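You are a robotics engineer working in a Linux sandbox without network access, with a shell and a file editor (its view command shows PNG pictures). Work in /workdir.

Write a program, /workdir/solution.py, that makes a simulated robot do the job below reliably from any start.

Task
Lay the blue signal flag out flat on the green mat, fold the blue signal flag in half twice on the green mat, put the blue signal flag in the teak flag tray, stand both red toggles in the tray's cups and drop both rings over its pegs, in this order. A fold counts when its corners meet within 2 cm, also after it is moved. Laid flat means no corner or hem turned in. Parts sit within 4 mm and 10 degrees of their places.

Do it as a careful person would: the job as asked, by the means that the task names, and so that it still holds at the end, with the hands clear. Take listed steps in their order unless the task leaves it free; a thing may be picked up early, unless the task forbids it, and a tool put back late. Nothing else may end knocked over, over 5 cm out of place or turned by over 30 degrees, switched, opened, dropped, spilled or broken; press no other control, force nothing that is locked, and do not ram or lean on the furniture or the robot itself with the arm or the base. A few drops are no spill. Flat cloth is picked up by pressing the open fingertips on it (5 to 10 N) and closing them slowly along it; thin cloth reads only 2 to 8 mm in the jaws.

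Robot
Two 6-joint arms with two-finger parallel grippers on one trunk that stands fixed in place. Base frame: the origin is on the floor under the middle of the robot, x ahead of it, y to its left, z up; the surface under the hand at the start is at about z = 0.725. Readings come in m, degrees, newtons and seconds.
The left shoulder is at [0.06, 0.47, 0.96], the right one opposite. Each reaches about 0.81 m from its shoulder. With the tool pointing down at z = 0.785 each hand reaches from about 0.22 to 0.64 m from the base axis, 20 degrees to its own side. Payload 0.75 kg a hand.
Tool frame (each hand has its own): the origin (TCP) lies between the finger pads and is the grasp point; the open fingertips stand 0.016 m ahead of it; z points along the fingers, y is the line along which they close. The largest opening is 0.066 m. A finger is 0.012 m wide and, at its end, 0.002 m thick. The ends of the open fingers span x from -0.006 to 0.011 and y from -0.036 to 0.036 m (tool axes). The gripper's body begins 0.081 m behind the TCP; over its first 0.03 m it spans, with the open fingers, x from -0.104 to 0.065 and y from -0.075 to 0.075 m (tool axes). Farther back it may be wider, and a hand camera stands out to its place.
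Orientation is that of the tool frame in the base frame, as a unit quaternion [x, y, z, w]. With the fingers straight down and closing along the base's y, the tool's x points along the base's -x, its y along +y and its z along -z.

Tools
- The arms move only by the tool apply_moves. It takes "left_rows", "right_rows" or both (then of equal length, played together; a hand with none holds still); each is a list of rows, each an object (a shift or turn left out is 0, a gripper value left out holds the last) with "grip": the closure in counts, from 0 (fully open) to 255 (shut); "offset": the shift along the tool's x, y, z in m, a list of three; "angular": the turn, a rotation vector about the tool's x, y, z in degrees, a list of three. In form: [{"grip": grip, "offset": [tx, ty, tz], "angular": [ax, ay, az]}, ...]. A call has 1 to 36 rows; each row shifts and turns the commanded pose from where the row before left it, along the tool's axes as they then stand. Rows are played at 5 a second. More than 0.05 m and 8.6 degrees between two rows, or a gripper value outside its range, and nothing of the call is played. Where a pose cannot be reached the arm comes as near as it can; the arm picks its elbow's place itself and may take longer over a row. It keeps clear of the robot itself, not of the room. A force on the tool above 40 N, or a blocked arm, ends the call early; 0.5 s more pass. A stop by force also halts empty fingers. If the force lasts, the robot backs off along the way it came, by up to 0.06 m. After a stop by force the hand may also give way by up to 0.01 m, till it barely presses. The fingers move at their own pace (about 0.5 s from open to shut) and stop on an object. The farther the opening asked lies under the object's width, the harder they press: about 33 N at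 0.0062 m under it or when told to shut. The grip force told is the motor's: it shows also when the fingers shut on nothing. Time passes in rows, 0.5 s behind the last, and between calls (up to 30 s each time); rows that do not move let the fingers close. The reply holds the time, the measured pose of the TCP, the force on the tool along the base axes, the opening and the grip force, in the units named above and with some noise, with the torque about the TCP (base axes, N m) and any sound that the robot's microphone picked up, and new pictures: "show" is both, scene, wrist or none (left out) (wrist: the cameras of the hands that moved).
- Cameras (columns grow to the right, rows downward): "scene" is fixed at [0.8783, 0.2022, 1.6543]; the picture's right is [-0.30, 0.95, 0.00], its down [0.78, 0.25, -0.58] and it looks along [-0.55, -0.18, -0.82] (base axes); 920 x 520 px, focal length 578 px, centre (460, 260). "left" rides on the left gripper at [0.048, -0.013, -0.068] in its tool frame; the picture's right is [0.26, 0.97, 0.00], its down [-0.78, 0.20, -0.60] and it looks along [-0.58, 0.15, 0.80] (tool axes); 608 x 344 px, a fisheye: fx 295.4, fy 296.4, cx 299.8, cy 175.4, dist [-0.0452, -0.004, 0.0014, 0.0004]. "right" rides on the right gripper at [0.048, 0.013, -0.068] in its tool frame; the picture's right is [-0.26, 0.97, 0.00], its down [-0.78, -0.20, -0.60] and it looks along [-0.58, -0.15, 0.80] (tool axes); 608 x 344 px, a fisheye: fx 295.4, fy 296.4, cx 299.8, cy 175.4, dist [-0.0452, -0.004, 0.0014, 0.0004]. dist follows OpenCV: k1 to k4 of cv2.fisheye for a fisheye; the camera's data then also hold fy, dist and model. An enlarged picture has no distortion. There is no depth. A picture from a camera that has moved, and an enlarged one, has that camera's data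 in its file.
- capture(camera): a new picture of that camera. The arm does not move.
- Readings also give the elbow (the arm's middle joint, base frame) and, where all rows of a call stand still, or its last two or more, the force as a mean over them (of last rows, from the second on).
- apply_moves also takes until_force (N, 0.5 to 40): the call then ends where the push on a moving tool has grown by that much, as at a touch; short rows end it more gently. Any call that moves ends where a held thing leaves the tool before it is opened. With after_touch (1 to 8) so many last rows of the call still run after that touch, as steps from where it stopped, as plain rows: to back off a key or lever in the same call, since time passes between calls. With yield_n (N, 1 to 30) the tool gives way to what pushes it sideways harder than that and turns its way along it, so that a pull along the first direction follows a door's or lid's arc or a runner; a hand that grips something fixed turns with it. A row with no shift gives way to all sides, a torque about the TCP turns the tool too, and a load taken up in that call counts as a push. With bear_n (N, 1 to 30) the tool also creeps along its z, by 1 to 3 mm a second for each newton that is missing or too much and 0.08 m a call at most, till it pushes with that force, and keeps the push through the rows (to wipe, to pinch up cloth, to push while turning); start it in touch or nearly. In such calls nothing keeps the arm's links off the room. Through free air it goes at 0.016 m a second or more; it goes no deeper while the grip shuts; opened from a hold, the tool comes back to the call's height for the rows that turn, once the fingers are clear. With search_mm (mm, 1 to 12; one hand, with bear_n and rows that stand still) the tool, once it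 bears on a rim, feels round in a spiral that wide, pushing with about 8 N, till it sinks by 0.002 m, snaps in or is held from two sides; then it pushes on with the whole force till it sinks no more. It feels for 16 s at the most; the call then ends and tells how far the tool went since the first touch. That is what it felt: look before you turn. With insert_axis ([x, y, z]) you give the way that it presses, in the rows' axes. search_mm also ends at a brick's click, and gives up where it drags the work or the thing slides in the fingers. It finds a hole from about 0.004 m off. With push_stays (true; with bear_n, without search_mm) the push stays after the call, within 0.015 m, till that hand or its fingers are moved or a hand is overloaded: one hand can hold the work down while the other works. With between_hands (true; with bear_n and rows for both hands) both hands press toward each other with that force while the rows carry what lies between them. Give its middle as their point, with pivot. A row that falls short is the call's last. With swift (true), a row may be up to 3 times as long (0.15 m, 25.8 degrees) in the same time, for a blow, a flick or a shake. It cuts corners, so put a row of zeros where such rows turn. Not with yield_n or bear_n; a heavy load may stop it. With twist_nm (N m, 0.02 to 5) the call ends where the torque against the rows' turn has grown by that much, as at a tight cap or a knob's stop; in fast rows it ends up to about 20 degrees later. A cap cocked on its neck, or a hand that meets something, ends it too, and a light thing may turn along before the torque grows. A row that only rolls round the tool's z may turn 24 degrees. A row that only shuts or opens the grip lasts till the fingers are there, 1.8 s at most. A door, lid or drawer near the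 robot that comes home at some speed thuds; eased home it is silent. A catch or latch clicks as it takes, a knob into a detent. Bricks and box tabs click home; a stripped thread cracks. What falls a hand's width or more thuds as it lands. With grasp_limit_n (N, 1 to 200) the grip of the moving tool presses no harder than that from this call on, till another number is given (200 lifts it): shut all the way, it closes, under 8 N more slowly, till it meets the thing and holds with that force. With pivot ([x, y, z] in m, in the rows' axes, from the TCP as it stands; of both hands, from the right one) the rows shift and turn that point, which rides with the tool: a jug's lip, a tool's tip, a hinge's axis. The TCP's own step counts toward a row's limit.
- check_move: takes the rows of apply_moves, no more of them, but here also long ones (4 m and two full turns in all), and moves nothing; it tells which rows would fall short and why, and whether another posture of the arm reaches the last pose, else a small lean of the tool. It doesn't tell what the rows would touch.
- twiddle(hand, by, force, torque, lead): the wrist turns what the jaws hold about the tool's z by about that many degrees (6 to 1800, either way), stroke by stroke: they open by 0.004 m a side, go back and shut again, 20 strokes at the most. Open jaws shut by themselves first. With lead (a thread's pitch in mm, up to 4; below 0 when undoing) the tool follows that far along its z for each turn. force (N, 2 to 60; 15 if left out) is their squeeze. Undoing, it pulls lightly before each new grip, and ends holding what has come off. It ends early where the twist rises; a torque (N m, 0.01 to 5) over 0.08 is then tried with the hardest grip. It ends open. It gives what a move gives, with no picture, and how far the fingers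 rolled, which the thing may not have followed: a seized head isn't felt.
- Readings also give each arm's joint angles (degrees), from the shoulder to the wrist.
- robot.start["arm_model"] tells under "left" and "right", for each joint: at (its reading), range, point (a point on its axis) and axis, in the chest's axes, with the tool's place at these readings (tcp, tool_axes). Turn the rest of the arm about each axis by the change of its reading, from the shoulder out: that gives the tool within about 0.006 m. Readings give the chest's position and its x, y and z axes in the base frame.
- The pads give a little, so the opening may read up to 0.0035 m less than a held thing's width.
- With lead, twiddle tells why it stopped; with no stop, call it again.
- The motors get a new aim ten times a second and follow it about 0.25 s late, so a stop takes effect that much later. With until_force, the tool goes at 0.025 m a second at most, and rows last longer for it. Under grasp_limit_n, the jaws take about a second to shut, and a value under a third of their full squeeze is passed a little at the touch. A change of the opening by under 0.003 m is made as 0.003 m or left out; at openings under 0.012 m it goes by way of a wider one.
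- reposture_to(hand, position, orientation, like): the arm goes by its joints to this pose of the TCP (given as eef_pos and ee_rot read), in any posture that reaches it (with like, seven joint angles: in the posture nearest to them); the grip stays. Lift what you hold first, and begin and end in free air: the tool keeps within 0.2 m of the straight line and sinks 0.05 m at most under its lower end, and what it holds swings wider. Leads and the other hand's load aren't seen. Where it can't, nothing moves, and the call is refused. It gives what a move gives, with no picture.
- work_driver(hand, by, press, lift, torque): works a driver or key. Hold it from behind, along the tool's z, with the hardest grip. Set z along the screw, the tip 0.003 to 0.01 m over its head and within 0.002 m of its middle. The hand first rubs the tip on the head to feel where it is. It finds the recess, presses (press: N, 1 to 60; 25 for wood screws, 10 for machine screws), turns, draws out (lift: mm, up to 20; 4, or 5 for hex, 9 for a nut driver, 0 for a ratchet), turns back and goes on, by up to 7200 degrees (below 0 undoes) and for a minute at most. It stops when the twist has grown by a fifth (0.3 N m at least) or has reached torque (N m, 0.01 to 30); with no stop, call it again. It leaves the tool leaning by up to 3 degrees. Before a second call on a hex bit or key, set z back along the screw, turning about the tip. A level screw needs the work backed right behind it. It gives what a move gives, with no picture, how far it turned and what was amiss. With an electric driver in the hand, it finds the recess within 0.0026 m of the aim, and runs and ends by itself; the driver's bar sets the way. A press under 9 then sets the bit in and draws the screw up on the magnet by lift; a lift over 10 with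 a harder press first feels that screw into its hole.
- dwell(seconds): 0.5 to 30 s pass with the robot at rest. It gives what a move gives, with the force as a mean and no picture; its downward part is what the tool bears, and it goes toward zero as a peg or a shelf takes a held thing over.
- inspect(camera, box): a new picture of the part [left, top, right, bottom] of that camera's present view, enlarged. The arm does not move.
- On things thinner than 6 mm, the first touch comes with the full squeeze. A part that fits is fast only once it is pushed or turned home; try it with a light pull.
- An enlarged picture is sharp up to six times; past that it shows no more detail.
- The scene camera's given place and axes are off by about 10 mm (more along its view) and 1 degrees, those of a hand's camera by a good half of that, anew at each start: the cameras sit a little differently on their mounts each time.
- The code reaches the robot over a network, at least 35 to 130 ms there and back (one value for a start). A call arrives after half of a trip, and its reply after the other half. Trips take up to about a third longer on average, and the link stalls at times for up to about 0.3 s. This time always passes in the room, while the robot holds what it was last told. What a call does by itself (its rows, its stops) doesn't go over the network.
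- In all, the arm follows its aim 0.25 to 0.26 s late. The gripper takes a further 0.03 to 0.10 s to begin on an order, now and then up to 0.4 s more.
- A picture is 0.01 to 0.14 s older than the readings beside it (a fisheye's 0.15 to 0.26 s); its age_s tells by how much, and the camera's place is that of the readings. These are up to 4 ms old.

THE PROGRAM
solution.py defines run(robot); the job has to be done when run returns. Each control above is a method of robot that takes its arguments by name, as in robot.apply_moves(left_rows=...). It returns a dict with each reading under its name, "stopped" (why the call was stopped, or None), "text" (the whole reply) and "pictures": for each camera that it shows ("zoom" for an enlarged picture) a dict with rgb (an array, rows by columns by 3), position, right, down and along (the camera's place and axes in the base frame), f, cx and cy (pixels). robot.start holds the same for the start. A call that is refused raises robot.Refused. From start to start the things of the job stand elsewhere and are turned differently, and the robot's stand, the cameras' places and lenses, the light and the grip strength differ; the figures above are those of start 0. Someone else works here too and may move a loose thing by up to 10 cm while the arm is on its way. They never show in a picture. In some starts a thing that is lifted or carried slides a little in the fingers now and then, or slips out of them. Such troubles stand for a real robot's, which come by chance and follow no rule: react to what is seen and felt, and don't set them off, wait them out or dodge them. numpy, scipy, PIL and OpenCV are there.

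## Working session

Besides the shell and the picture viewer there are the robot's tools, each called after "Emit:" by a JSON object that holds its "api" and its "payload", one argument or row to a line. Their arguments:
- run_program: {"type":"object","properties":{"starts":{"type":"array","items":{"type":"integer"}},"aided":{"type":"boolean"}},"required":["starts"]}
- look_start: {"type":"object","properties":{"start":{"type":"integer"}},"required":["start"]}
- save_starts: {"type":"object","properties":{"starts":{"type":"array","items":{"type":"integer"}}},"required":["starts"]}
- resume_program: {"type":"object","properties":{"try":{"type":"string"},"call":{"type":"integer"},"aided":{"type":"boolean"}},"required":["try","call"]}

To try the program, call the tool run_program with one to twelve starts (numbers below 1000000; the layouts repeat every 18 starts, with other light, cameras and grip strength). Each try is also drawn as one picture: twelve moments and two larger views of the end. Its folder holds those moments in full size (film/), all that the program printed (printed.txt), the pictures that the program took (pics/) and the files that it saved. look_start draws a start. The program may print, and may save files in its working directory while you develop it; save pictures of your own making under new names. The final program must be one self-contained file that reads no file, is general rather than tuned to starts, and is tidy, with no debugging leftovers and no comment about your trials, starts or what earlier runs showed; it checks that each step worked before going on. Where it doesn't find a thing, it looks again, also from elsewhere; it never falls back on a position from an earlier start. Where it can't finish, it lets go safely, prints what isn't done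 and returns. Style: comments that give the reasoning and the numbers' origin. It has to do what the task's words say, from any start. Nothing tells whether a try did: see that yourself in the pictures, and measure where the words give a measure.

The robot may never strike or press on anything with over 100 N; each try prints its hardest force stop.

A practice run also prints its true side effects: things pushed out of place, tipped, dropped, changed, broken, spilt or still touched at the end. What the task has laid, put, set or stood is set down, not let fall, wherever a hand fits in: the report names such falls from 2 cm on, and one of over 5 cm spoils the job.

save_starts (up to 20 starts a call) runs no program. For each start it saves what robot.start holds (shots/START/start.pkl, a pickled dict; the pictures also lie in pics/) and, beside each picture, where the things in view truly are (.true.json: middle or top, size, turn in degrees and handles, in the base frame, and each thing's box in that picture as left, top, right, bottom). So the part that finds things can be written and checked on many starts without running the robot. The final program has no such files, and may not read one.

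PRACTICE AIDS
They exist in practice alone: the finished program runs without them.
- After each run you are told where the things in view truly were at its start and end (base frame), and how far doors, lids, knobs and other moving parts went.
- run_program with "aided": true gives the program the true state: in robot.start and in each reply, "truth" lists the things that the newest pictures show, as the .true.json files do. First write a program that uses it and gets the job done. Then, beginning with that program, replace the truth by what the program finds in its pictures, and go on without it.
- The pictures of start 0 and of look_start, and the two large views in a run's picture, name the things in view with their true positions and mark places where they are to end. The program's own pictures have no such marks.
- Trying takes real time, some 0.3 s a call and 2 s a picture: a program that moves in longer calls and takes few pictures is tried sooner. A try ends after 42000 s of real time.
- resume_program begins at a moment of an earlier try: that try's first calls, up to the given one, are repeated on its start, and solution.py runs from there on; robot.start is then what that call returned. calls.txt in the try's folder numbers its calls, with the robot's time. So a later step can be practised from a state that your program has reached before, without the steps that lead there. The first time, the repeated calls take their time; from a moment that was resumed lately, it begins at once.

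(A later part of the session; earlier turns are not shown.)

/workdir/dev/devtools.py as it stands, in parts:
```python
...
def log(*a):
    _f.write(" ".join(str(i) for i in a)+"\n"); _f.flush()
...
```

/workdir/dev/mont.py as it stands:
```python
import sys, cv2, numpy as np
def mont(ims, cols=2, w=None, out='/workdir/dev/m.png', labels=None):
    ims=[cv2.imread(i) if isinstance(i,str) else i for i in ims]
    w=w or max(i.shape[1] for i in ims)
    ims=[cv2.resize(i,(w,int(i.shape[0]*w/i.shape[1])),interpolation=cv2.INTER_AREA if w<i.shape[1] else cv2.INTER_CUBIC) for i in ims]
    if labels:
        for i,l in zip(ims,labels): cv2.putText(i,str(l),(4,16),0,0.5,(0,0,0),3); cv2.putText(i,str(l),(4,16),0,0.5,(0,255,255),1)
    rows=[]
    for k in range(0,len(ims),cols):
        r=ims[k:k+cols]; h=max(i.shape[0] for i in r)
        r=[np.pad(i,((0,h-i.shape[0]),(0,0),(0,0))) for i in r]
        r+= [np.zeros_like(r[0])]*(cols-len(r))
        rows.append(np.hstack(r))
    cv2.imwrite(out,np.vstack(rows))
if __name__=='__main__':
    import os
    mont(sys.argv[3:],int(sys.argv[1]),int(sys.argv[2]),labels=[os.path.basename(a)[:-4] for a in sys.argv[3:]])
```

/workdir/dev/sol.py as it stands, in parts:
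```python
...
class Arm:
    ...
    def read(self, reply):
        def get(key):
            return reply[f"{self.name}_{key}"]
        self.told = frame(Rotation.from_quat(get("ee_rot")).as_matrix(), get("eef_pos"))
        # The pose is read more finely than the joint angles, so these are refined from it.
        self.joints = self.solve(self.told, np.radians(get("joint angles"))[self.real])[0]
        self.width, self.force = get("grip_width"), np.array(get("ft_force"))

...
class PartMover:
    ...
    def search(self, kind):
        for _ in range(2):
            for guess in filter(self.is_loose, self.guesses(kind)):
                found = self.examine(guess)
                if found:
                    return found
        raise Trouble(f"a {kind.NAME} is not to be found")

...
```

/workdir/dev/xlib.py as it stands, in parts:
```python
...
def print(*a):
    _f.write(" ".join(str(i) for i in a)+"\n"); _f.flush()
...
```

View /workdir/dev/m.png

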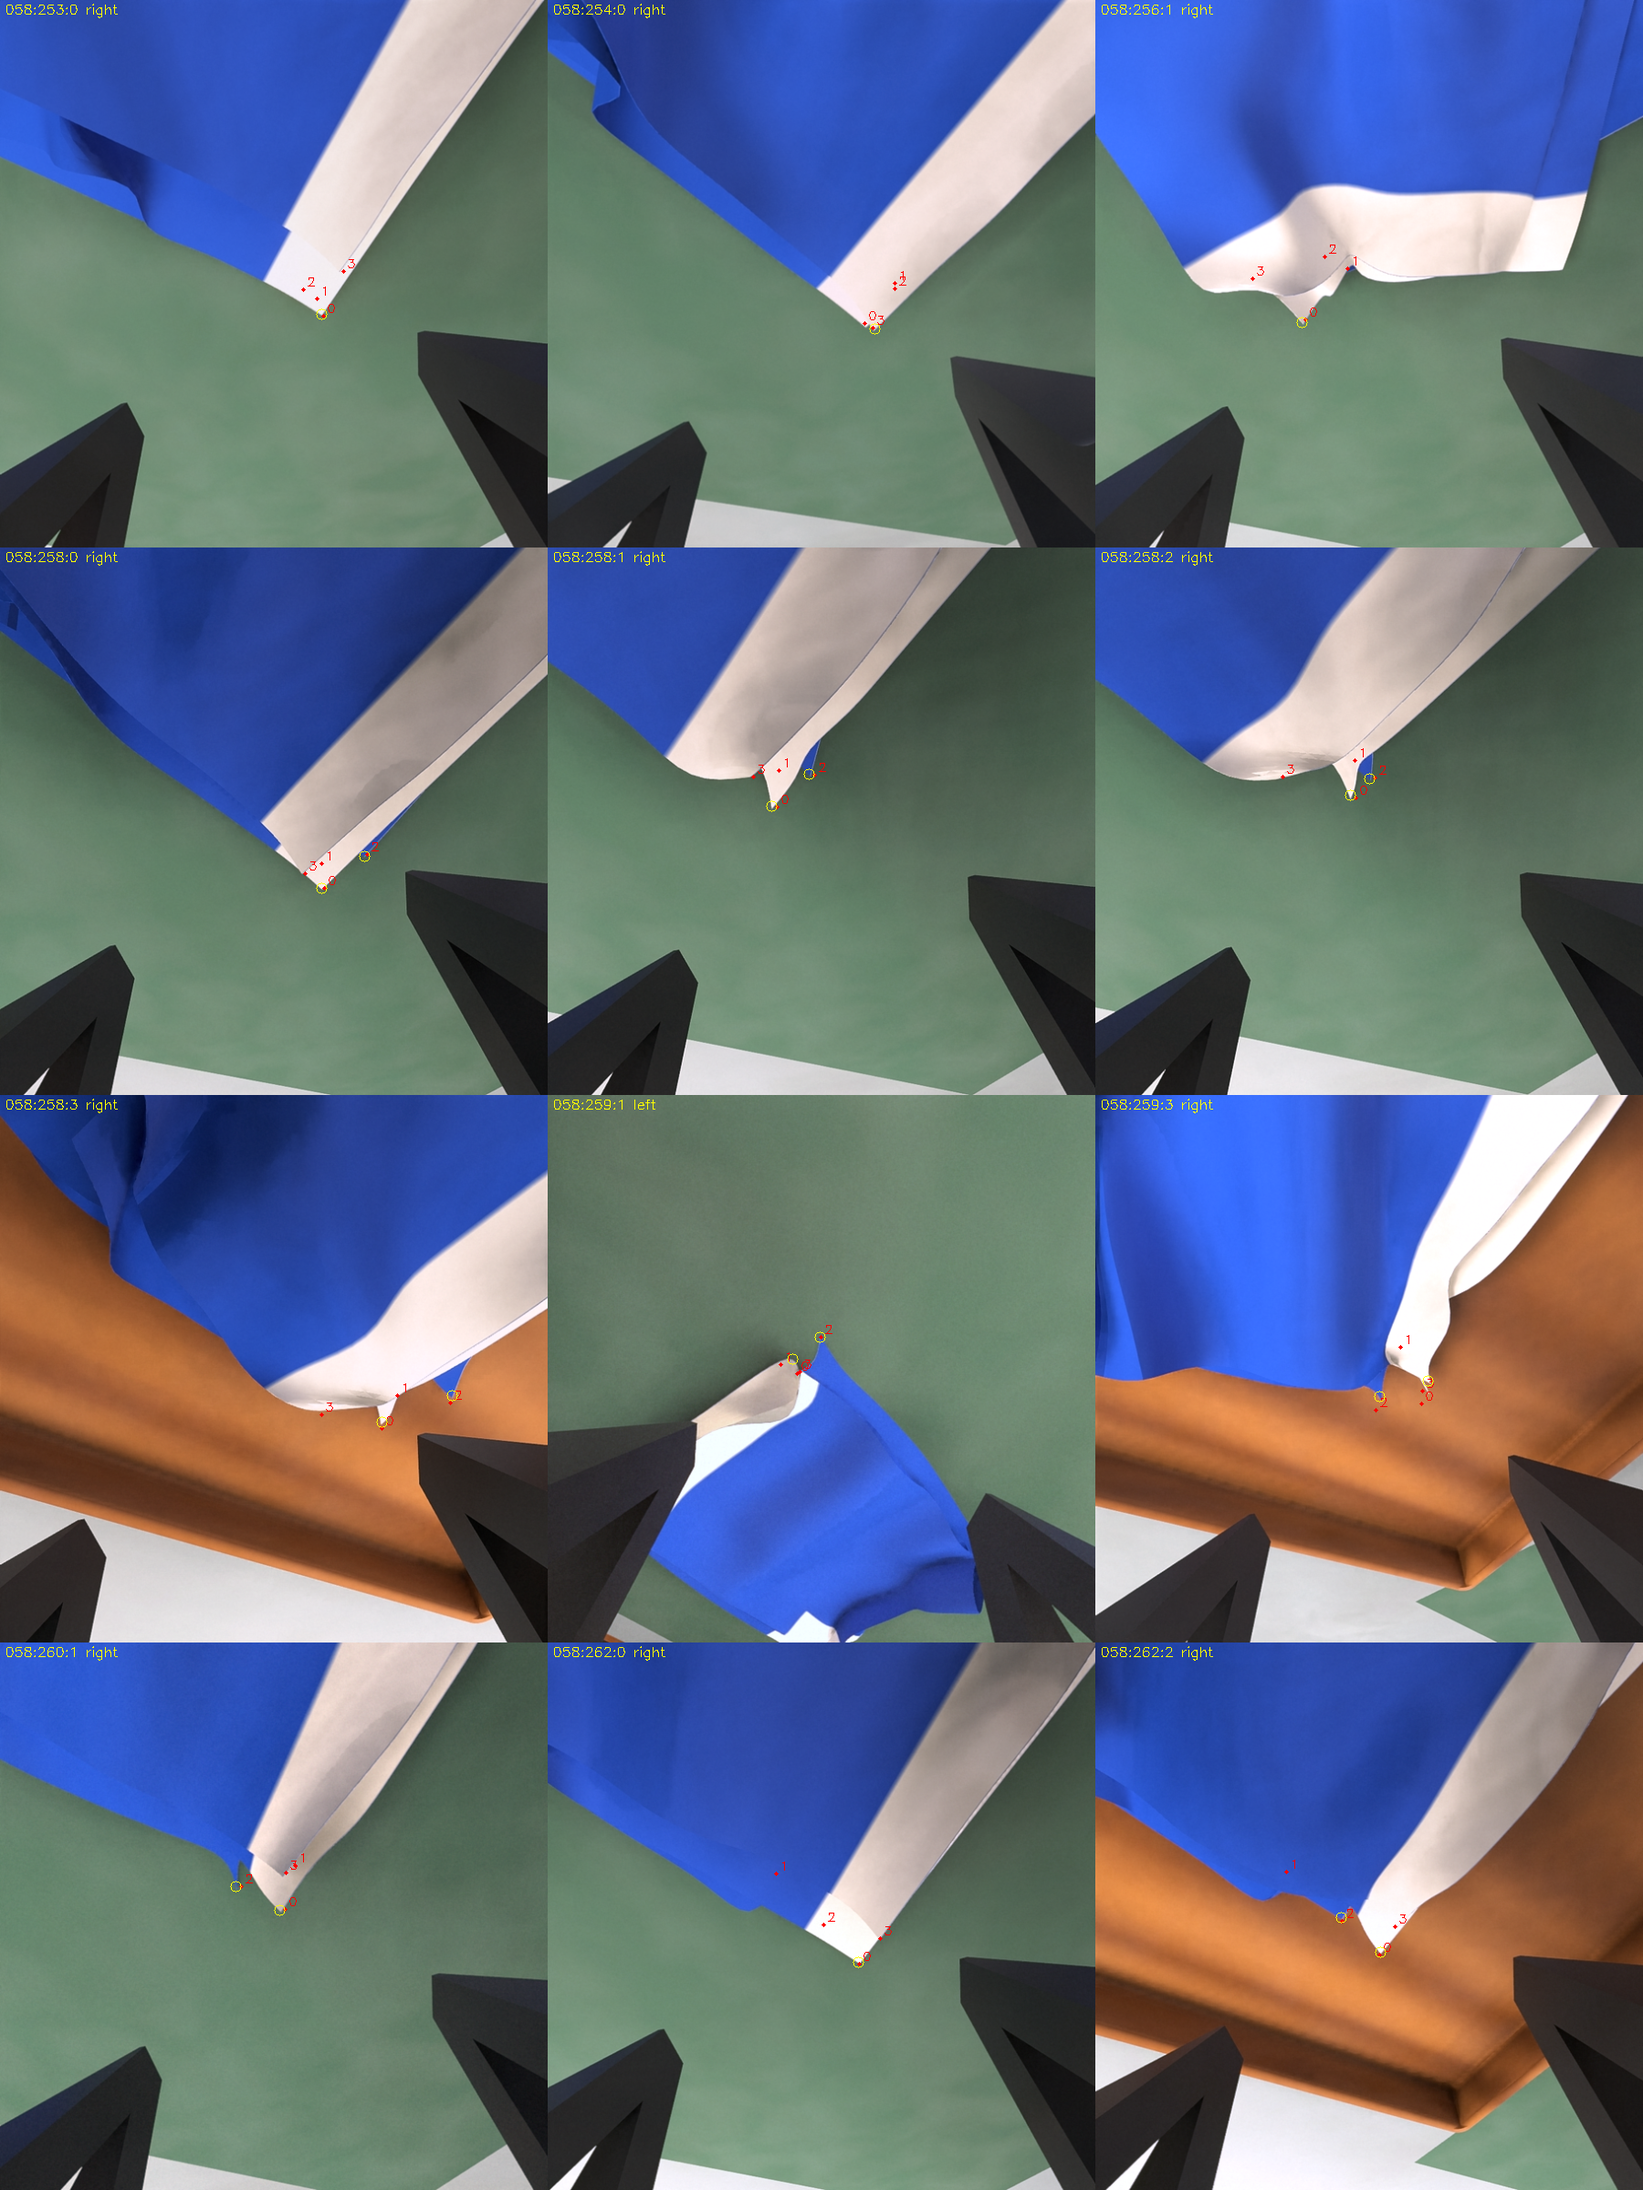

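```bash
cd /workdir && ls -lt dev/*.py | head -70 | awk '{print $5,$7,$8,$9}' | tr '\n' ';'; echo; ls -d src_* ; ls -ld --time-style=+%d-%H:%M runs/0*_start* | awk '{split($7,a,"_"); if(!(a[1] in s)){s[a[1]]=1; printf "%s %s; ", a[1],$6}}'
```

```text
102934 30 02:24 dev/sol.py;171 30 02:23 dev/e_flag.py;9175 30 01:32 dev/devtools.py;2828 30 01:32 dev/dry9.py;114 29 23:54 dev/e_time.py;6486 29 21:32 dev/e_ab.py;475 29 21:32 dev/dry10.py;978 29 20:41 dev/e_pinch.py;801 29 20:37 dev/e_lift.py;17 29 19:19 dev/full.py;1400 29 18:10 dev/dry8.py;6112 29 18:10 dev/g2.py;5763 29 17:03 dev/g1.py;1241 29 16:12 dev/dry7.py;609 29 16:12 dev/f1.py;881 29 15:36 dev/p3.py;1019 29 15:25 dev/tp.py;1443 29 15:19 dev/p2.py;2643 29 15:05 dev/p1.py;1135 29 14:29 dev/dry6.py;5939 29 14:29 dev/z2.py;3576 29 13:48 dev/z1.py;3824 29 13:48 dev/zcommon.py;1914 29 13:47 dev/chain.py;9011 29 13:11 dev/y10.py;6289 29 12:44 dev/y9.py;5111 29 12:25 dev/y8.py;9939 29 11:34 dev/y7.py;8490 29 11:05 dev/y6.py;2729 29 11:05 dev/ycommon.py;7616 29 10:11 dev/y5.py;8545 29 10:09 dev/y4_old.py;8545 29 09:23 dev/y4.py;1222 29 08:18 dev/lint.py;10677 29 08:06 dev/y3.py;10533 29 07:25 dev/y2.py;1608 29 07:19 dev/t_cal.py;1018 29 07:12 dev/t_side.py;811 29 06:29 dev/y1.py;1146 29 06:27 dev/t_hair.py;1079 29 06:27 dev/t_corner.py;1608 29 06:26 dev/t_tray.py;527 29 06:26 dev/build.py;2518 29 06:23 dev/meas.py;4714 29 05:36 dev/xc3.py;180 29 05:36 dev/x18.py;3244 29 05:07 dev/x17.py;5673 29 04:34 dev/x16.py;3731 29 04:29 dev/xc2.py;9278 29 03:46 dev/x15.py;8301 29 03:46 dev/xcommon.py;5506 29 02:59 dev/x14.py;6247 29 02:00 dev/x13.py;5335 29 00:29 dev/x12.py;4753 28 23:54 dev/x11.py;6514 28 23:03 dev/x10.py;2167 28 23:03 dev/fake.py;1916 28 22:58 dev/an12.py;3900 28 22:04 dev/x9.py;5220 28 21:41 dev/x8.py;5748 28 20:41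 dev/x7.py;1043 28 20:37 dev/plan2.py;811 28 20:35 dev/beam.py;8467 28 20:05 dev/x6.py;717 28 20:01 dev/col.py;1635 28 19:57 dev/carve.py;2128 28 19:12 dev/x5.py;1221 28 19:10 dev/stiff2.py;1477 28 19:10 dev/layouts.py;4916 28 18:40 dev/x4.py;
src_058
src_old
src_old2
src_old3
src_old4
src_old5
src_old6
src_old7
runs/002 29-01:51; runs/003 29-01:51; runs/004 29-01:51; runs/005 29-01:51; runs/006 29-01:51; runs/007 29-01:51; runs/008 29-01:51; runs/009 29-01:51; runs/010 29-01:51; runs/011 29-01:52; runs/012 29-01:52; runs/013 29-01:52; runs/014 29-01:52; runs/015 29-01:52; runs/016 29-02:44; runs/017 29-03:28; runs/018 29-03:42; runs/019 29-03:44; runs/020 29-04:12; runs/021 29-05:00; runs/022 29-05:19; runs/023 29-05:26; runs/024 29-05:30; runs/025 29-05:35; runs/026 29-05:41; runs/027 29-06:56; runs/029 29-07:26; runs/030 29-08:32; runs/031 29-09:49; runs/032 29-10:52; runs/033 29-11:19; runs/034 29-11:57; runs/035 29-12:42; runs/036 29-13:02; runs/037 29-13:36; runs/038 29-14:19; runs/039 29-15:00; runs/040 29-15:09; runs/041 29-15:18; runs/042 29-15:22; runs/043 29-15:53; runs/044 29-16:35; runs/045 29-17:50; runs/046 29-18:37; runs/047 29-20:07; runs/048 29-20:34; runs/049 29-20:40; runs/050 29-20:50; runs/051 29-20:54; runs/052 29-21:24; runs/053 29-22:45; runs/054 29-23:28; runs/055 29-23:56; runs/056 29-23:58; runs/057 30-01:59; runs/058 30-02:53; 
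```

```bash
cd /workdir && cat dev/y7.py | head -120; grep -n '^def \|"""' dev/y8.py dev/y9.py dev/y10.py dev/y5.py dev/y6.py dev/y4.py | cut -c1-170
```

```text
def toe_at(point, R):
    return frame(R, np.asarray(point, float) - R @ [0.0085, 0, TIP])

def far_hem(rig, arm, point, tag):
    view = rig.look(arm); dbg('keep', rig, tag, view)
    dbg('keep', rig, tag + 'z', rig.close_up(arm, view, [point + [x, y, 0] for x in (-0.03, 0.015) for y in (-0.04, 0.04)]))
    hem = Border(view, point, 0.06, 0.0005).hem(point - LEFT * 0.05, LEFT, AHEAD, 0.1, 0.015)
    return None if hem is None else hem[0] + hem[1] * 0.05

def shape(rig, tag):
    C = true_corners(rig); f = truth(rig)[0]; D = np.linalg.norm(C[:, None] - C, axis=2) * 1000; m = C.mean(0) * [1, 1, 0] + TABLE * UP
    log(f"Q {tag:7s} t{rig.reply['t']:.0f} MAX {D.max():.0f} at {mm(m[:2])} {mm(C - m)} open {f['lies_open']} top {f['top_z']}".replace(', ', ','), *[f"w{a.width*1000:.1f}" for a in rig.arms], (rig.reply['stopped'] or '')[:60])

def least(values, good):
    for v in values:
        if good(v): break
    return v

def pat(rig, corners):
    for ids in ((0, 1), (3, 2)):
        goals = {}
        for arm, i in zip(rig.arms, ids):
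            p = corners[i].spot(0.009, 0.009); out = arm.outward(p)
            goals[arm] = tips_at(p, attitude(out, least(range(0, 45, 3), lambda l: arm.stretch(tips_at(p + UP * 0.04, attitude(out, l))) < REACH - 0.01)))
        rig.travel(lifted(goals, 0.03), 0.04, jaws={a: 0.004 for a in goals})
        rig.move({a: resting(T) for a, T in goals.items()}, 0.05, push={a: -5 * UP for a in goals}, rest=1); let_up(rig, list(goals))
    rig.look(rig.scene); rig.hold(rig.arms, 1, show='scene'); log('   pat', mm(true_corners(rig)[:, 2] - TABLE))

def aimed(rig, arm, T, force, opening, clear):
    aim = T
    for attempt in range(3):
        press(rig, {arm: aim}, force, {arm: opening}, 0.0012, clear)
        miss = (tips_of(arm.pose) - tips_of(T)) * [1, 1, 0]; log('   miss', arm.name[0], (miss[:2] * 1000).round(1))
        if attempt == 2 or np.abs(miss).max() < 0.0032: return
        aim = shifted(aim, -0.6 * miss); rig.run({arm: [arm.joints] * 2}, push={arm: -UP}); rig.move({arm: shifted(arm.pose, UP * 0.008)}, 0.04)

def fold2(rig, far):
    near = rig.left if far is rig.right else rig.right; arms = [near, far]; o = 0.044; mode = TUNE['mode']; o2 = TUNE['o2']
    C = true_corners(rig); y = C[:, 1].mean() - 0.001
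    N = tips_at([C[:, 0].mean() - 0.141 + TUNE['depth'], y, TABLE], attitude(0, TUNE['lean']))
    rig.travel({far: lookout(far, at([C[:, 0].mean() - 0.06, y], TABLE), 0.33, -far.side * 70, 35)}, 0.08, jaws={far: JAW}); rig.travel({near: shifted(N, UP * 0.05)}, 0.08, jaws={near: o}, rest=2)
    log('   gap watch', mm(hand_gap(far.pose, N))); dbg('wrist', rig, 'edge', near)
    aimed(rig, near, N, TUNE['f2'], o, 0.022); dbg('wrist', rig, 'edgedown', near)
    pinch(rig, {near: N}, TUNE['f2'], o); rig.hold([near], 1, show='both'); dbg('wrist', rig, 'nshut', near); dbg('wrist', rig, 'nshut', far); shape(rig, 'near')
    if near.width < 0.0005: raise Trouble('no near pinch')
    C = true_corners(rig); A, B = (C[0] + C[3]) / 2, (C[1] + C[2]) / 2; out = unit(np.cross(A - B, UP))
    hem = at((A + B) / 2 + out * np.sqrt(max(0, 0.189 ** 2 - np.sum((A - B) ** 2) / 4)), TABLE) - LEFT * 0.001
    def far_pose(hem, lean):
        R = attitude(-far.side * mode, lean); way = unit(R[:, 1] * [1, 1, 0]) * -np.sign(R[0, 1])
        return dipped(tips_at(hem + AHEAD * (0.005 + way[0] * o2 / 2), R), -way, 0.0006, o2), way
    lf = least(range(0, 30, 2), lambda l: far.stretch(shifted(far_pose(hem, l)[0], UP * 0.04)) < REACH - 0.004); F, way = far_pose(hem, lf)
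    p = tips_of(near.pose); leaning = lambda l: resting(tips_at(at(p, TABLE + 0.002), attitude(0, l)))
    ln = least(range(TUNE['lean'], 46, 2), lambda l: hand_gap(leaning(l), shifted(F, way * o2 / 2)) > 0.014)
    rig.run({near: [near.joints]}, push={near: -UP}); rig.move({near: leaning(ln)}, 0.05)
    rig.travel({far: shifted(F, UP * 0.04)}, 0.1, jaws={far: o2}, rest=2)
    view = rig.look(far); dbg('keep', rig, 'hem', view); P = Border(view, hem, 0.05, 0.0005); P = P.points[(P.normals[:, 0] > 0.8) & (np.abs(P.points[:, 1] - hem[1]) < 0.025)]
    log('   hem', mm(hem[:2]), None if len(P) < 10 else mm(np.median(P[:, 0]) + 0.002 - hem[0]), 'leans', ln, lf, 'gap', mm(hand_gap(near.pose, F)), 'plat', mm(platform_gap(near.pose)))
    if len(P) >= 10: hem[0] = np.median(P[:, 0]) + 0.002; F, way = far_pose(hem, lf)
    aimed(rig, far, F, TUNE['f2'], o2, 0.012); stroke(rig, {far: F}, TUNE['f2'], {far: [[o2]]}); dbg('wrist', rig, 'down', far)
    rig.move({far: tips_at(tips_of(far.pose) + way * (o2 - 0.004) / 2, F[:3, :3])}, 0.014, push={far: -TUNE['f2'] * UP}, jaws={far: 0}, rest=2, show='wrist')
    dbg('wrist', rig, 'shut', far); shape(rig, 'pinched')
    if far.width < 0.0005: raise Trouble('no far pinch')
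    mid = (tips_of(near.pose) + tips_of(far.pose)) / 2
    rel = {a: shifted(a.pose, -mid) for a in arms}
    d = tips_of(far.pose) - tips_of(near.pose); skew = bearing(d); log('   span', mm(d))
    rel = {a: shifted(T, unit(tips_of(T)) * TUNE['pull'] / 2) for a, T in rel.items()}
    s = far.side; l = (FLAG[1] - o) / 2; final = TUNE['final']; e = final + 0.02; D = l + TUNE['run2']
    def pair(x, y, h, yaw, tilt):
        P = frame(tilted(turn(UP * np.radians(s * yaw - skew * yaw / 90)), -AHEAD, tilt), [x, y, TABLE + h]); return {a: P @ rel[a] for a in arms}
    def path(P): return {a: [p[a] for p in P] for a in arms}
    rig.run({a: [a.joints] for a in arms}, push={a: -UP for a in arms})
    rig.move(path([pair(mid[0], mid[1], 0.03, 0, 0), pair(mid[0] - 0.01, mid[1], 0.09, 0, 0)]), 0.1, rest=1, show='both'); shape(rig, 'half'); snap2(rig, 'half', mid)
    top = l + 0.035
    rig.move(path([pair(mid[0] - 0.02, s * 0.04, top, 10, 0), pair(0.42, s * 0.05, top, 45, 0), pair(0.47, s * 0.06, top, 90, 10), pair(e + D, s * 0.065, top, 90, 30)]), 0.12, rest=3, show='wrist'); shape(rig, 'hang'); snap2(rig, 'hang', [e + D, s * 0.06, 0])
    y1 = s * 0.04
    P = [pair(e + D * (1 - u), s * 0.065 + (y1 - s * 0.065) * u * 0.5, h, 90, t) for u, h, t in ((0.38, l - 0.005, 25), (0.745, 0.51 * l, 20), (0.89, 0.33 * l, 15), (0.97, 0.03, 10), (1, 0.016, 6))]
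    rig.run({a: a.line(p, [1] * len(p)) for a, p in path(P).items()}, swift=True, free=False)
    end = pair(final, (y1 + s * 0.065) / 2, 0.008, 90, 0)
    rig.move(end, 0.06, show='wrist'); shape(rig, 'laid'); log('   plat', mm([platform_gap(a.pose) for a in arms]))
    rig.hold(arms, 2, jaws={a: 0.016 for a in arms})
    rig.move({a: shifted(T, -T[:3, 2] * 0.05) for a, T in end.items()}, 0.08)
    rig.travel({rig.left: resting_place(rig.left), rig.right: shifted(rig.right.pose, UP * 0.03 - LEFT * 0.03)}, 0.08)
    c = at([final + 0.06, (y1 + s * 0.065) / 2], TABLE)
    v = rig.peer({rig.right: lookout(rig.right, c, 0.26, 0)}, jaws={rig.right: JAW})[rig.right]; shape(rig, 'FOLD2'); dbg('keep', rig, 'FOLD2', v)
    dbg('keep', rig, 'FOLD2z', rig.close_up(rig.right, v, [c + [x, y, 0] for x in (-0.12, 0.14) for y in (-0.1, 0.1)]))
    return c

def snap2(rig, tag, c):
    if 'sv' not in DEV: DEV['sv'] = rig.look(rig.scene)
    dbg('keep', rig, tag, rig.close_up(rig.scene, DEV['sv'], [[c[0] + x, c[1] + y, TABLE + z] for x in (-0.1, 0.1) for y in (-0.18, 0.18) for z in (0, 0.2)]))

def stow(rig, keeper, c):
    arm = rig.right; C = true_corners(rig); apex = C[:, 0].mean() - 0.184; o = TUNE['o3']; tray = keeper.tray
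    lean = 0 if c[1] < 0 else -15
    T = dipped(tips_at([apex - 0.012 + o / 2, c[1] + TUNE['y3'], TABLE], attitude(-90, lean)), -AHEAD, 0.0007, o)
    rig.travel({arm: shifted(T, UP * 0.06)}, 0.06, jaws={arm: o})
    press(rig, {arm: T}, 6.0, {arm: o}, 0.002, 0.03); stroke(rig, {arm: T}, 6.0, {arm: [[o]]}); dbg('wrist', rig, '3down', arm)
    E = tips_at(tips_of(arm.pose) + AHEAD * (o - 0.005) / 2, T[:3, :3])
    rig.move({arm: E}, 0.016, push={arm: -6.0 * UP}, jaws={arm: 0}, rest=2, show='wrist'); shape(rig, 'scooped'); dbg('wrist', rig, '3shut', arm)
    rig.run({arm: [arm.joints]}, push={arm: -UP}); h = TUNE['carry']
    def hand(left, height, tilt):
        return tips_at(tray.world(Tray.INSIDE * [1, 0, 0] + [TUNE['y3'] * -1, left, height]), tilted(attitude(tray.yaw, 0), -tray.pose[:3, 1], tilt))
    first = shifted(E, UP * 0.04); second = between(first, hand(0.16, h, 20), 0.5); second[2, 3] = TABLE + h + TIP
    rig.move({arm: [first, second, hand(0.16, h, 20), hand(0.06, max(0.055, h * 0.7), 20), hand(-0.075, 0.035, 5), hand(-0.075, 0.016, 0)]}, 0.1, show='wrist'); shape(rig, 'in')
    rig.hold([arm], 2, jaws={arm: 0.024})
    v = rig.peer({arm: lookout(arm, tray.world([-0.03, 0, 0]), 0.28, tray.yaw, -5)}, jaws={arm: JAW})[arm]; dbg('keep', rig, 'TRAY', v); shape(rig, 'TRAY')

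@guarded
def run(robot):
    rig,mat=begin(robot); k=ORDER.index(START); m=k%3
    TUNE.update(open1=0.044,f1=9.0,run=0.1,bias=0.0035,mode=[45,58,35][m],o2=[0.04,0.036,0.044][m],depth=[0.022,0.032][k%2],lean=[8,30][k%2],f2=9.0,run2=0.08,pull=[0.0,0.008][k//6],
                o3=[0.064,0.05][k//2%2],y3=0,carry=[0.06,0.12][k//3%2],final=max(0.30,mat.place[0]-MAT[0]/2+0.04))
    log('mode',*[f'{a}={b}' for a,b in TUNE.items()][4:])
    place=choose_place(rig,mat); log('place',place,mat.place); far=rig.right if mat.place[1]<0.02 else rig.left
    keeper=TrayKeeper(rig)
    if rig.reply['t']<1:
        rig.travel({arm: resting_place(arm) for arm in rig.arms})
        place=choose_place(rig,mat); y0=np.clip(far.side*0.035,mat.place[1]-0.037,mat.place[1]+0.037)
        keeper.find(); keeper.make_room(0.32,min(place[1],y0)-FLAG[1]/2-0.012)
        corners=lay_flat(rig,mat,place)
dev/y8.py:1:def shape(rig, tag):
dev/y8.py:5:def least(values, good):
dev/y8.py:10:def aimed(rig, arm, T, force, opening, clear):
dev/y8.py:18:def fold2(rig, mat, arm):
dev/y8.py:53:def snap2(rig, tag, c):
dev/y8.py:58:def run(robot):
dev/y9.py:1:def shape(rig, tag):
dev/y9.py:5:def least(values, good):
dev/y9.py:10:def aimed(rig, arm, T, force, opening, clear):
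dev/y9.py:18:def fold2(rig, mat, arm):
dev/y9.py:50:def stow(rig, keeper, apex):
dev/y9.py:65:def snap2(rig, tag, c):
dev/y9.py:70:def run(robot):
dev/y10.py:1:def shape(rig, tag):
dev/y10.py:5:def least(values, good):
dev/y10.py:10:def aimed(rig, arm, T, force, opening, clear):
dev/y10.py:18:def fold2(rig, mat, arm):
dev/y10.py:59:def square(rig, apex, pin, over, tag):
dev/y10.py:78:def stow(rig, keeper, apex):
dev/y10.py:93:def snap2(rig, tag, c):
dev/y10.py:98:def run(robot):
dev/y5.py:1:def rel(rig, tag, arm, ids):
dev/y5.py:5:def within_reach(arm, pose, values):
dev/y5.py:10:def scoop(rig, arm, T, way, force, opening=0.064):
dev/y5.py:11:    """pin finger (on the side `way`) stays; T is the pose with open jaws"""
dev/y5.py:19:def grip2(rig):
dev/y5.py:52:def fold2(rig, mat, place):
dev/y5.py:95:def run(robot):
dev/y6.py:1:def toe_at(point, R):
dev/y6.py:4:def far_hem(rig, arm, point, tag):
dev/y6.py:10:def shape(rig, tag):
dev/y6.py:14:def fold2(rig, far):
dev/y6.py:69:def snap2(rig, tag, c):
dev/y6.py:73:def stow(rig, keeper, c):
dev/y6.py:90:def run(robot):
dev/y4.py:1:def lower_tip_at(point, R, opening):
dev/y4.py:5:def find_arch(view, corner):
dev/y4.py:16:def right_corner(rig):
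dev/y4.py:19:def make_arch(rig, c):
dev/y4.py:41:def grip2(rig):
dev/y4.py:68:def fold2(rig, mat, place):
dev/y4.py:112:def run(robot):
```

```bash
cd /workdir && cat /tmp/g.py | head -40; grep -h -E 'aim2|stroke|^K ' runs/058_start253/log.txt | tail -32 | head -20;  grep -h -E 'aim2|stroke|^K ' runs/058_start261/log.txt | tail -20 | head -12
```

```text
import glob,re,sys
for run in sys.argv[1:]:
  for d in sorted(glob.glob(f'runs/{run}_start*')):
    try: L=open(d+'/log.txt').read().split('\n')
    except: continue
    g1=g2=p=None; seen=False
    for l in L:
        if l.startswith('Q pinched'): seen=True; p=l
        if l.startswith('   grip'):
            if seen: g2=l.strip()
            else: g1=l.strip()
        if l.startswith('Q FOLD2'):
            print(d[5:], 'MAX',l.split()[4].rjust(4), '|',g1,'|',g2,'|', p and ' '.join(p.split()[-4:])); seen=False
     stroke l -0.17 z0.9 F12 w44.1 | r 0.27 z0.6 F12 w44.2 | 
     stroke l -0.23 z0.8 F14 w36.3 | r 0.10 z0.5 F14 w38.0 | 
     stroke l -0.14 z0.8 F14 w29.7 | r 0.09 z0.4 F16 w30.9 | 
     stroke l -0.05 z0.7 F16 w17.7 | r 0.09 z0.7 F14 w18.7 | 
     stroke l 0.13 z0.5 F16 w1.6 | r 0.09 z0.7 F16 w1.9 | 
   aim2 r [2.2 0.4 0.5] 0.3 vs truth y 0 yaw 0.7
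     stroke r -0.40 z0.8 F14 w63.3 | 
     stroke r -0.06 z0.5 F14 w51.6 | 
     stroke r -0.06 z0.8 F15 w37.8 | 
     stroke r -0.29 z0.9 F14 w24.6 | 
     stroke r -0.06 z0.8 F15 w11.7 | 
     stroke r -0.28 z0.5 F18 w1.6 | 
K r t108 w 1.8 off -1.9 zero 0.1 at [395, -34, 1] true -1.0 C [[61,157,3],[65,-155,0],[52,-155,0],[46,149,14]] top 0.751
K r t111 w 64.7 off 4.1 zero 0.1 at [391, -39, 3] true 5.8 C [[60,169,2],[71,-152,0],[58,-154,0],[44,161,15]] top 0.755
   aim2 r [-1.1  1.5  0.7] 0.9 vs truth y -1 yaw -1.8
     stroke r -0.15 z0.7 F13 w65.0 | 
     stroke r -0.04 z0.6 F13 w51.0 | 
     stroke r 0.08 z0.6 F16 w38.0 | 
     stroke r -0.03 z0.9 F15 w24.8 | 
     stroke r -0.03 z0.8 F15 w12.0 | 
     stroke l 0.09 z1.3 F15 w43.8 | r -0.02 z2.4 F16 w43.6 | 
     stroke l 0.00 z1.3 F19 w37.0 | r -0.01 z2.0 F18 w37.3 | 
     stroke l 0.01 z1.3 F19 w30.1 | r -0.17 z2.1 F18 w30.4 | 
     stroke l 0.09 z1.3 F18 w18.5 | r -0.17 z2.2 F18 w17.9 | 
     stroke l -0.15 z1.4 F19 w2.4 | r -0.17 z2.2 F19 w2.0 | 
   aim2 l [-0.1 -1.6  2.2] -0.3 vs truth y -1 yaw -0.6
     stroke l -0.01 z2.2 F12 w63.3 | 
     stroke l 0.10 z2.2 F11 w50.3 | 
     stroke l -0.24 z2.2 F14 w37.8 | 
     stroke l 0.11 z2.5 F12 w23.8 | 
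     stroke l -0.01 z2.1 F14 w11.1 | 
     stroke l -0.01 z2.1 F14 w2.6 | 
```

```bash
cd /workdir && for f in runs/054_start*/log.txt; do echo "== $f"; grep -E '^(mode|P FOLD1|Q (pinched|again|FOLD2))|   grip|folded size|GATHER' $f | tail -7 | sed -E 's/, /,/g' | cut -c1-150; done; ls runs/054_start235 | head -8
```

```text
== runs/054_start235/log.txt
P FOLD1   t58 L short/in/z [-1,6] [3,11] R [-3,3] [0,0] at [451,156] [443,-223] 0.44 0.743
Q pinched t76 MAX 318 H 318 at [449,-36] [[2,160,3],[-3,-158,0],[0,-156,0],[0,156,11]] top 0.756 w66.0 w2.7 
   grip r w2.7 5.1
Q again   t100 MAX 260 H 260 at [460,-22] [[-13,128,3],[11,-130,0],[19,-122,0],[-16,124,11]] top 0.753 w66.0 w2.5 
   grip r w2.2 20.1
Q FOLD2   t108 MAX 37 H 37 at [480,-22] [[-2,12,4],[-9,1,1],[14,-22,2],[-4,8,12]] top 0.764 w66.0 w25.0 
   folded size [148,156,0]
== runs/054_start236/log.txt
P FOLD1   t86 L short/in/z [-4,7] [4,11] R [-3,0] [0,1] at [451,214] [446,-164] 0.47 0.742
Q pinched t107 MAX 299 H 299 at [451,23] [[-2,151,4],[-1,-148,0],[4,-148,1],[0,145,14]] top 0.769 w2.1 w65.9 
   grip l w2.1 32.7
Q again   t124 MAX 231 H 231 at [455,27] [[-3,117,4],[-3,-114,0],[9,-110,0],[-2,107,12]] top 0.776 w2.5 w65.9 
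   grip l w2.1 20.4
Q FOLD2   t132 MAX 22 H 22 at [433,54] [[9,1,3],[-13,2,2],[1,-6,0],[4,2,13]] top 0.767 w25.0 w65.9 
   folded size [140,140,0]
== runs/054_start237/log.txt
P FOLD1   t57 L short/in/z [3,4] [3,11] R [-6,2] [0,0] at [449,158] [443,-219] 0.48 0.742
Q pinched t74 MAX 321 H 321 at [451,-33] [[7,162,3],[-7,-159,0],[-1,-158,0],[3,156,13]] top 0.757 w66.1 w2.0 
   grip r w2.0 29.3
Q again   t88 MAX 243 H 243 at [459,-38] [[5,123,2],[-6,-120,0],[0,-120,0],[0,117,11]] top 0.766 w66.1 w2.5 
   grip r w2.2 17.7
Q FOLD2   t96 MAX 21 H 21 at [436,-41] [[7,-3,5],[-10,8,7],[1,2,2],[2,-9,12]] top 0.762 w66.1 w24.9 
   folded size [154,182,0]
== runs/054_start239/log.txt
P FOLD1   t65 L short/in/z [2,7] [3,16] R [2,3] [0,1] at [451,154] [444,-224] 0.45 0.742
Q pinched t85 MAX 313 H 313 at [464,-32] [[-6,158,3],[8,-155,0],[6,-154,1],[-8,151,15]] top 0.751 w65.6 w1.6 
   grip r w1.6 30.1
Q again   t102 MAX 256 H 256 at [461,-41] [[-8,130,2],[10,-124,0],[8,-125,2],[-11,119,17]] top 0.761 w65.6 w2.2 
   grip r w2.2 18.6
Q FOLD2   t111 MAX 22 H 18 at [442,-22] [[-5,3,9],[4,3,9],[10,-3,1],[-8,-3,14]] top 0.761 w65.6 w25.0 
   folded size [146,158,0]
== runs/054_start241/log.txt
P FOLD1   t64 L short/in/z [-3,5] [3,14] R [-2,1] [0,0] at [449,213] [442,-166] 0.46 0.746
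Q pinched t84 MAX 306 H 306 at [455,31] [[-8,154,2],[4,-152,0],[9,-149,0],[-5,148,15]] top 0.76 w3.2 w66.0 
   grip l w1.6 32.9
Q again   t100 MAX 225 H 225 at [462,26] [[-5,114,12],[-2,-111,0],[9,-100,0],[-1,98,20]] top 0.767 w2.8 w66.0 
   grip l w2.0 20.5
Q FOLD2   t113 MAX 25 H 24 at [433,66] [[2,7,9],[-11,4,6],[8,-11,1],[2,-2,16]] top 0.763 w25.0 w66.0 
   folded size [142,158,0]
== runs/054_start243/log.txt
P FOLD1   t58 L short/in/z [-2,1] [3,10] R [-2,1] [0,0] at [448,217] [442,-161] 0.46 0.741
Q pinched t88 MAX 306 H 306 at [452,24] [[9,152,3],[-10,-152,0],[-7,-150,0],[8,150,10]] top 0.747 w2.6 w65.9 
   grip l w2.2 6.6
Q again   t104 MAX 239 H 239 at [456,27] [[9,118,3],[-8,-120,0],[-5,-116,0],[5,117,12]] top 0.761 w2.6 w65.9 
   grip l w2.2 19.7
Q FOLD2   t112 MAX 31 H 31 at [456,50] [[10,-5,4],[-14,15,6],[1,-3,1],[4,-8,11]] top 0.757 w25.0 w65.9 
   folded size [152,172,0]
== runs/054_start244/log.txt
P FOLD1   t60 L short/in/z [4,4] [3,12] R [-3,3] [0,1] at [454,154] [447,-225] 0.48 0.743
Q pinched t78 MAX 316 H 316 at [462,-33] [[-4,157,3],[4,-159,0],[13,-151,0],[-11,152,15]] top 0.755 w65.5 w1.8 
   grip r w1.5 26.9
Q again   t94 MAX 247 H 247 at [463,-42] [[-3,123,4],[4,-124,0],[10,-118,0],[-12,119,17]] top 0.762 w65.5 w2.5 
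   grip r w2.0 19.8
Q FOLD2   t102 MAX 35 H 32 at [460,-45] [[-6,3,7],[-1,9,8],[17,-13,1],[-12,1,14]] top 0.762 w65.5 w25.0 
   folded size [178,156,0]
== runs/054_start245/log.txt
P FOLD1   t60 L short/in/z [20,-1] [3,13] R [4,5] [0,1] at [462,210] [444,-167] 0.45 0.739
Q pinched t78 MAX 305 H 305 at [466,14] [[23,146,3],[-9,-152,0],[-13,-148,1],[1,154,13]] top 0.757 w1.9 w65.9 
   grip l w1.9 33.0
Q again   t92 MAX 208 H 207 at [481,8] [[20,92,4],[-9,-100,0],[-12,-98,1],[-1,106,15]] top 0.767 w1.9 w65.9 
   grip l w2.2 20.3
Q FOLD2   t101 MAX 51 H 51 at [462,40] [[20,-23,6],[-11,18,8],[-10,13,1],[0,-8,14]] top 0.753 w25.2 w65.9 
   folded size [150,168,0]
== runs/054_start246/log.txt
P FOLD1   t60 L short/in/z [29,-4] [6,12] R [-2,9] [0,0] at [467,260] [444,-117] 0.49 0.744
Q pinched t78 MAX 306 H 305 at [458,71] [[29,143,7],[-15,-151,0],[-14,-145,0],[0,154,14]] top 0.757 w3.4 w66.0 
   grip l w2.1 32.9
Q again   t92 MAX 202 H 202 at [469,74] [[24,97,6],[-7,-99,0],[-9,-99,1],[-6,102,9]] top 0.766 w2.1 w66.0 
   grip l w2.1 19.7
Q FOLD2   t100 MAX 33 H 32 at [443,42] [[21,-6,5],[-8,5,2],[-3,-3,0],[-9,4,11]] top 0.769 w25.0 w66.0 
   folded size [160,164,0]
== runs/054_start248/log.txt
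P FOLD1   t58 L short/in/z [5,3] [3,11] R [-4,6] [0,0] at [450,123] [443,-255] 0.46 0.742
Q pinched t76 MAX 316 H 316 at [448,-63] [[1,157,3],[0,-158,0],[4,-154,0],[-6,154,12]] top 0.758 w65.9 w3.7 
   grip r w1.6 33.1
Q again   t93 MAX 227 H 226 at [458,-77] [[5,113,12],[-5,-113,0],[2,-109,0],[-2,108,18]] top 0.761 w65.9 w2.5 
   grip r w2.7 20.4
Q FOLD2   t106 MAX 27 H 25 at [487,-38] [[0,-6,7],[-4,15,11],[14,-3,2],[-10,-6,14]] top 0.764 w65.9 w25.3 
   folded size [156,178,0]
== runs/054_start249/log.txt
GATHER [0.044]
== runs/054_start251/log.txt
P FOLD1   t60 L short/in/z [5,3] [2,11] R [-5,2] [0,0] at [453,153] [447,-225] 0.46 0.744
Q pinched t77 MAX 321 H 321 at [456,-35] [[2,160,2],[-5,-161,0],[5,-154,0],[-4,156,11]] top 0.756 w66.1 w1.7 
   grip r w1.7 26.8
Q again   t92 MAX 254 H 254 at [455,-59] [[9,127,7],[-8,-126,0],[-2,-125,0],[2,123,14]] top 0.766 w66.1 w2.6 
   grip r w2.3 17.1
Q FOLD2   t100 MAX 64 H 63 at [434,-47] [[13,-4,7],[-11,36,7],[-7,-27,0],[4,-6,13]] top 0.759 w66.1 w25.2 
   folded size [152,178,0]
calls.txt
film
film.png
log.txt
pics
printed.txt
s01_trayr.jpg
s02_trayr.jpg
```

```bash
cd /workdir && cat > /tmp/st.py <<'E'
import glob,re,sys,json,numpy as np
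np.set_printoptions(precision=0,suppress=True,linewidth=200)
u=np.array([0.64,0.77]); v=np.array([-u[1],u[0]])
for run in sys.argv[1:]:
  D={}
  for f in sorted(sum((glob.glob(f'runs/{r}_start*/log.txt') for r in run.split(',')),[])):
    txt=open(f).read(); arm=(re.findall(r'aim2 (\w)',txt) or ['?'])[-1]; got={}
    for m in re.finditer(r'Q (\S+)\s+t\d+ MAX (\d+) H (\d+) at (\[.*?\]) (\[\[.*\]\])',txt):
        got.setdefault(m[1],(int(m[3]),np.array(json.loads(m[5]),float)))
    m=re.search(r'P FOLD1.*L short/in/z \[(-?\d+), (-?\d+)\].*R \[(-?\d+), (-?\d+)\]',txt)
    if m: D.setdefault(('F1',''),[]).append(list(map(int,m.groups())))
    if 'FOLD2' not in got or got['FOLD2'][0]>46: continue
    for k in ('FOLD2','SQ','in','STOWED'):
        if k in got:
            C=got[k][1][:,:2]; D.setdefault((k,arm if k=='FOLD2' else ''),[]).append(np.r_[C@u,C@v])
  print('==',run)
  for k,a in D.items():
    a=np.array(a); print(k,len(a),'median',np.median(a,0),'mad',1.48*np.median(np.abs(a-np.median(a,0)),0),'sd',a.std(0))
E
python3 /tmp/st.py 047 054 057 058
```

```text
== 047
('F1', '') 12 median [ 2.  4. -2.  3.] mad [3. 1. 3. 1.] sd [4. 2. 4. 2.]
('FOLD2', 'r') 5 median [  1.   1.  -1.  -3.   3.  11. -11.   0.] mad [4. 1. 3. 3. 2. 4. 6. 5.] sd [2. 1. 3. 3. 4. 5. 4. 3.]
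('SQ', '') 8 median [ 2.  3. -1. -3. -3.  5. -6.  5.] mad [5. 1. 2. 4. 2. 2. 4. 3.] sd [3. 2. 2. 3. 2. 3. 3. 3.]
('in', '') 9 median [ 3.  1.  2. -2. -4.  5. -3.  7.] mad [7. 4. 5. 3. 3. 5. 5. 8.] sd [5. 5. 5. 5. 4. 7. 3. 7.]
('STOWED', '') 9 median [ 2.  0.  1. -1. -4.  4. -3.  7.] mad [5. 5. 3. 2. 3. 7. 2. 4.] sd [4. 4. 4. 4. 3. 7. 3. 7.]
('FOLD2', 'l') 4 median [ 3.  3. -2. -4. -5. 17. -9. -2.] mad [4. 2. 3. 4. 1. 2. 4. 5.] sd [3. 3. 4. 3. 5. 5. 4. 4.]
== 054
('F1', '') 11 median [ 3.  4. -3.  3.] mad [6. 3. 1. 3.] sd [10.  3.  3.  2.]
('FOLD2', 'r') 5 median [ -1.   5.   2.  -7.   6.   8. -13.   4.] mad [ 5.  6.  3.  2.  5.  8. 13.  6.] sd [4. 5. 5. 5. 6. 5. 9. 6.]
('SQ', '') 7 median [ 0.  2.  0. -3.  0.  2. -6.  2.] mad [3. 4. 4. 3. 2. 4. 1. 6.] sd [4. 5. 4. 5. 2. 3. 3. 4.]
('in', '') 9 median [ 3.  0.  2. -4. -3.  4. -4.  4.] mad [4. 6. 5. 4. 3. 4. 5. 3.] sd [4. 7. 4. 6. 8. 6. 5. 5.]
('STOWED', '') 8 median [ 2.  1.  2. -3. -3.  3. -3.  4.] mad [5. 5. 4. 4. 2. 5. 5. 4.] sd [4. 6. 5. 6. 7. 6. 4. 4.]
('FOLD2', 'l') 4 median [ 7. -3. -4. -1. -9. 11. -4. -2.] mad [ 2.  4.  1.  2. 10.  1.  4.  5.] sd [2. 3. 1. 3. 8. 4. 5. 6.]
== 057
('F1', '') 12 median [ 0.  8. -1. -1.] mad [6. 4. 4. 3.] sd [5. 3. 7. 5.]
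('FOLD2', 'r') 2 median [  7. -12.   5.  -1.  -8.   9. -11.  10.] mad [ 2. 14.  6.  6. 18.  7. 17.  7.] sd [ 1.  9.  4.  4. 12.  5. 12.  5.]
('SQ', '') 3 median [  7. -10.   6.  -1.  -3.   2.  -3.   3.] mad [11. 11.  5.  4.  4.  1.  2.  0.] sd [7. 7. 7. 5. 3. 3. 4. 3.]
('in', '') 3 median [  2. -11.  10.  -4.  -6.   5.  -2.   4.] mad [ 5. 10.  0.  1.  9.  9.  4.  2.] sd [8. 6. 6. 4. 7. 8. 4. 4.]
('STOWED', '') 3 median [  4. -11.   7.  -4.  -6.   2.  -4.  10.] mad [ 6. 10.  2.  0.  3.  6.  4.  4.] sd [7. 6. 5. 6. 6. 6. 4. 5.]
('FOLD2', 'l') 1 median [ 13. -12. -10.   8.  -1.   4.  -8.   5.] mad [0. 0. 0. 0. 0. 0. 0. 0.] sd [0. 0. 0. 0. 0. 0. 0. 0.]
== 058
('F1', '') 12 median [-3.  9.  2. -3.] mad [7. 3. 5. 3.] sd [6. 3. 5. 5.]
('FOLD2', 'r') 7 median [ 7. -1. -0. -4. -4.  7. -3. -8.] mad [ 2.  2.  1.  5.  4. 13.  9. 10.] sd [ 4.  8.  2.  4.  4. 11.  8. 10.]
('SQ', '') 11 median [ 4. -2. -1. -1.  0.  2. -2. -1.] mad [3. 4. 2. 3. 2. 2. 3. 2.] sd [4. 7. 3. 4. 2. 4. 5. 5.]
('in', '') 11 median [ 5. -2.  1. -3.  1.  2. -2. -2.] mad [ 3.  4.  5.  5.  5.  3. 10. 11.] sd [4. 7. 5. 8. 4. 5. 9. 9.]
('STOWED', '') 11 median [ 6. -4.  1. -0.  1.  0. -3. -1.] mad [5. 5. 5. 5. 4. 3. 6. 6.] sd [ 5.  7.  4.  6.  4.  5.  7. 10.]
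('FOLD2', 'l') 4 median [  2.  -1.   2.  -5.   9.   6. -15.   1.] mad [ 4.  4.  2.  0.  5.  3. 12.  3.] sd [ 3.  3.  3.  2.  9.  4. 13.  3.]
```

```bash
cd /workdir && grep -E '^(S flat|   short|PINCH|P FOLD1|   grip|   aim )' runs/058_start262/log.txt | head -14 | cut -c1-200; echo; grep -E '^(S flat|   short|PINCH|P FOLD1|   grip|   aim )' runs/057_start251/log.txt | head -14 | cut -c1-200; ls runs/058_start262/*.jpg | head -14; python3 dev/mont.py 3 608 $(ls runs/058_start262/s*sidesr.jpg | tail -1) runs/058_start262/s*layersr.jpg $(ls runs/058_start262/s*mids.jpg | head -1) $(ls runs/057_start251/s*sidesr.jpg | tail -1) runs/057_start251/s*layersr.jpg $(ls runs/057_start251/s*mids.jpg | head -1)
```

```text
   short [8, 129, 1, 182] [121, 153] False width 252
S flat=False t42 C [[280,92,0],[271,-162,11],[571,-154,0],[575,41,2]] d03 299 d12 300 MAX 381 open 0.63 top 0.755 
   aim l[ 0.2 -5.1  2.7] r[-4.8  7.4  3. ]
   aim l[-0.3  0.9  2.7] r[-0.6  0.7  3. ]
   short [0, 14, -2, 13] [13, 5] True width 372
S flat=True t56 C [[273,155,0],[278,-212,10],[578,-212,0],[572,156,12]] d03 299 d12 300 MAX 477 open 1.0 top 0.739 
   aim l[1.4 0.2 1. ] r[3.2 0.1 1.5]
PINCH l w2.0 d [127, 117] r w2.0 d [132, 116]
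   grip l w1.7 23.0 r w1.7 22.9
P FOLD1   t81 L short/in/z [6, 14] [3, 16] R [-2, -19] [0, 0] at [448, 156] [437, -208] 0.46 0.744
   grip r w2.0 23.0
   grip r w2.5 22.4
   aim r[ 2.4 -3.   1.7]

   short [9, 127, 0, 182] [127, 180] True width 252
S flat=False t19 C [[275,89,0],[266,-165,11],[566,-157,0],[570,38,2]] d03 299 d12 300 MAX 381 open 0.63 top 0.755 
   aim l[-2.7 -6.7  3.6] r[-1.6  7.4  3.1]
   aim l[-1.  -0.6  3.6] r[-1.  -0.7  3.2]
   short [0, 8, 1, 16] [9, 10] True width 373
S flat=True t32 C [[268,154,0],[271,-218,10],[570,-214,0],[567,150,11]] d03 299 d12 299 MAX 476 open 1.0 top 0.742 
   aim l[ 0.9 -0.8  2. ] r[ 0.  -0.7  1.4]
PINCH l w1.7 d [122, 116] r w2.0 d [134, 116]
   grip l w1.7 17.2 r w1.7 16.7
P FOLD1   t60 L short/in/z [-1, 10] [3, 11] R [-16, -18] [0, 0] at [449, 160] [435, -204] 0.45 0.743
   grip r w2.9 5.2
   grip r w2.0 17.1
   grip r w2.3 27.8
   grip r w2.3 16.7
runs/058_start262/s01_trayr.jpg
runs/058_start262/s02_trayr.jpg
runs/058_start262/s03_sidesl.jpg
runs/058_start262/s04_sidesr.jpg
runs/058_start262/s05_sidesl.jpg
runs/058_start262/s06_sidesr.jpg
runs/058_start262/s07_layersl.jpg
runs/058_start262/s08_layersr.jpg
runs/058_start262/s09_mids.jpg
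runs/058_start262/s10_mids.jpg
runs/058_start262/s11_mids.jpg
runs/058_start262/s12_mids.jpg
runs/058_start262/s13_bundler.jpg
runs/058_start262/s14_tipsr.jpg
```

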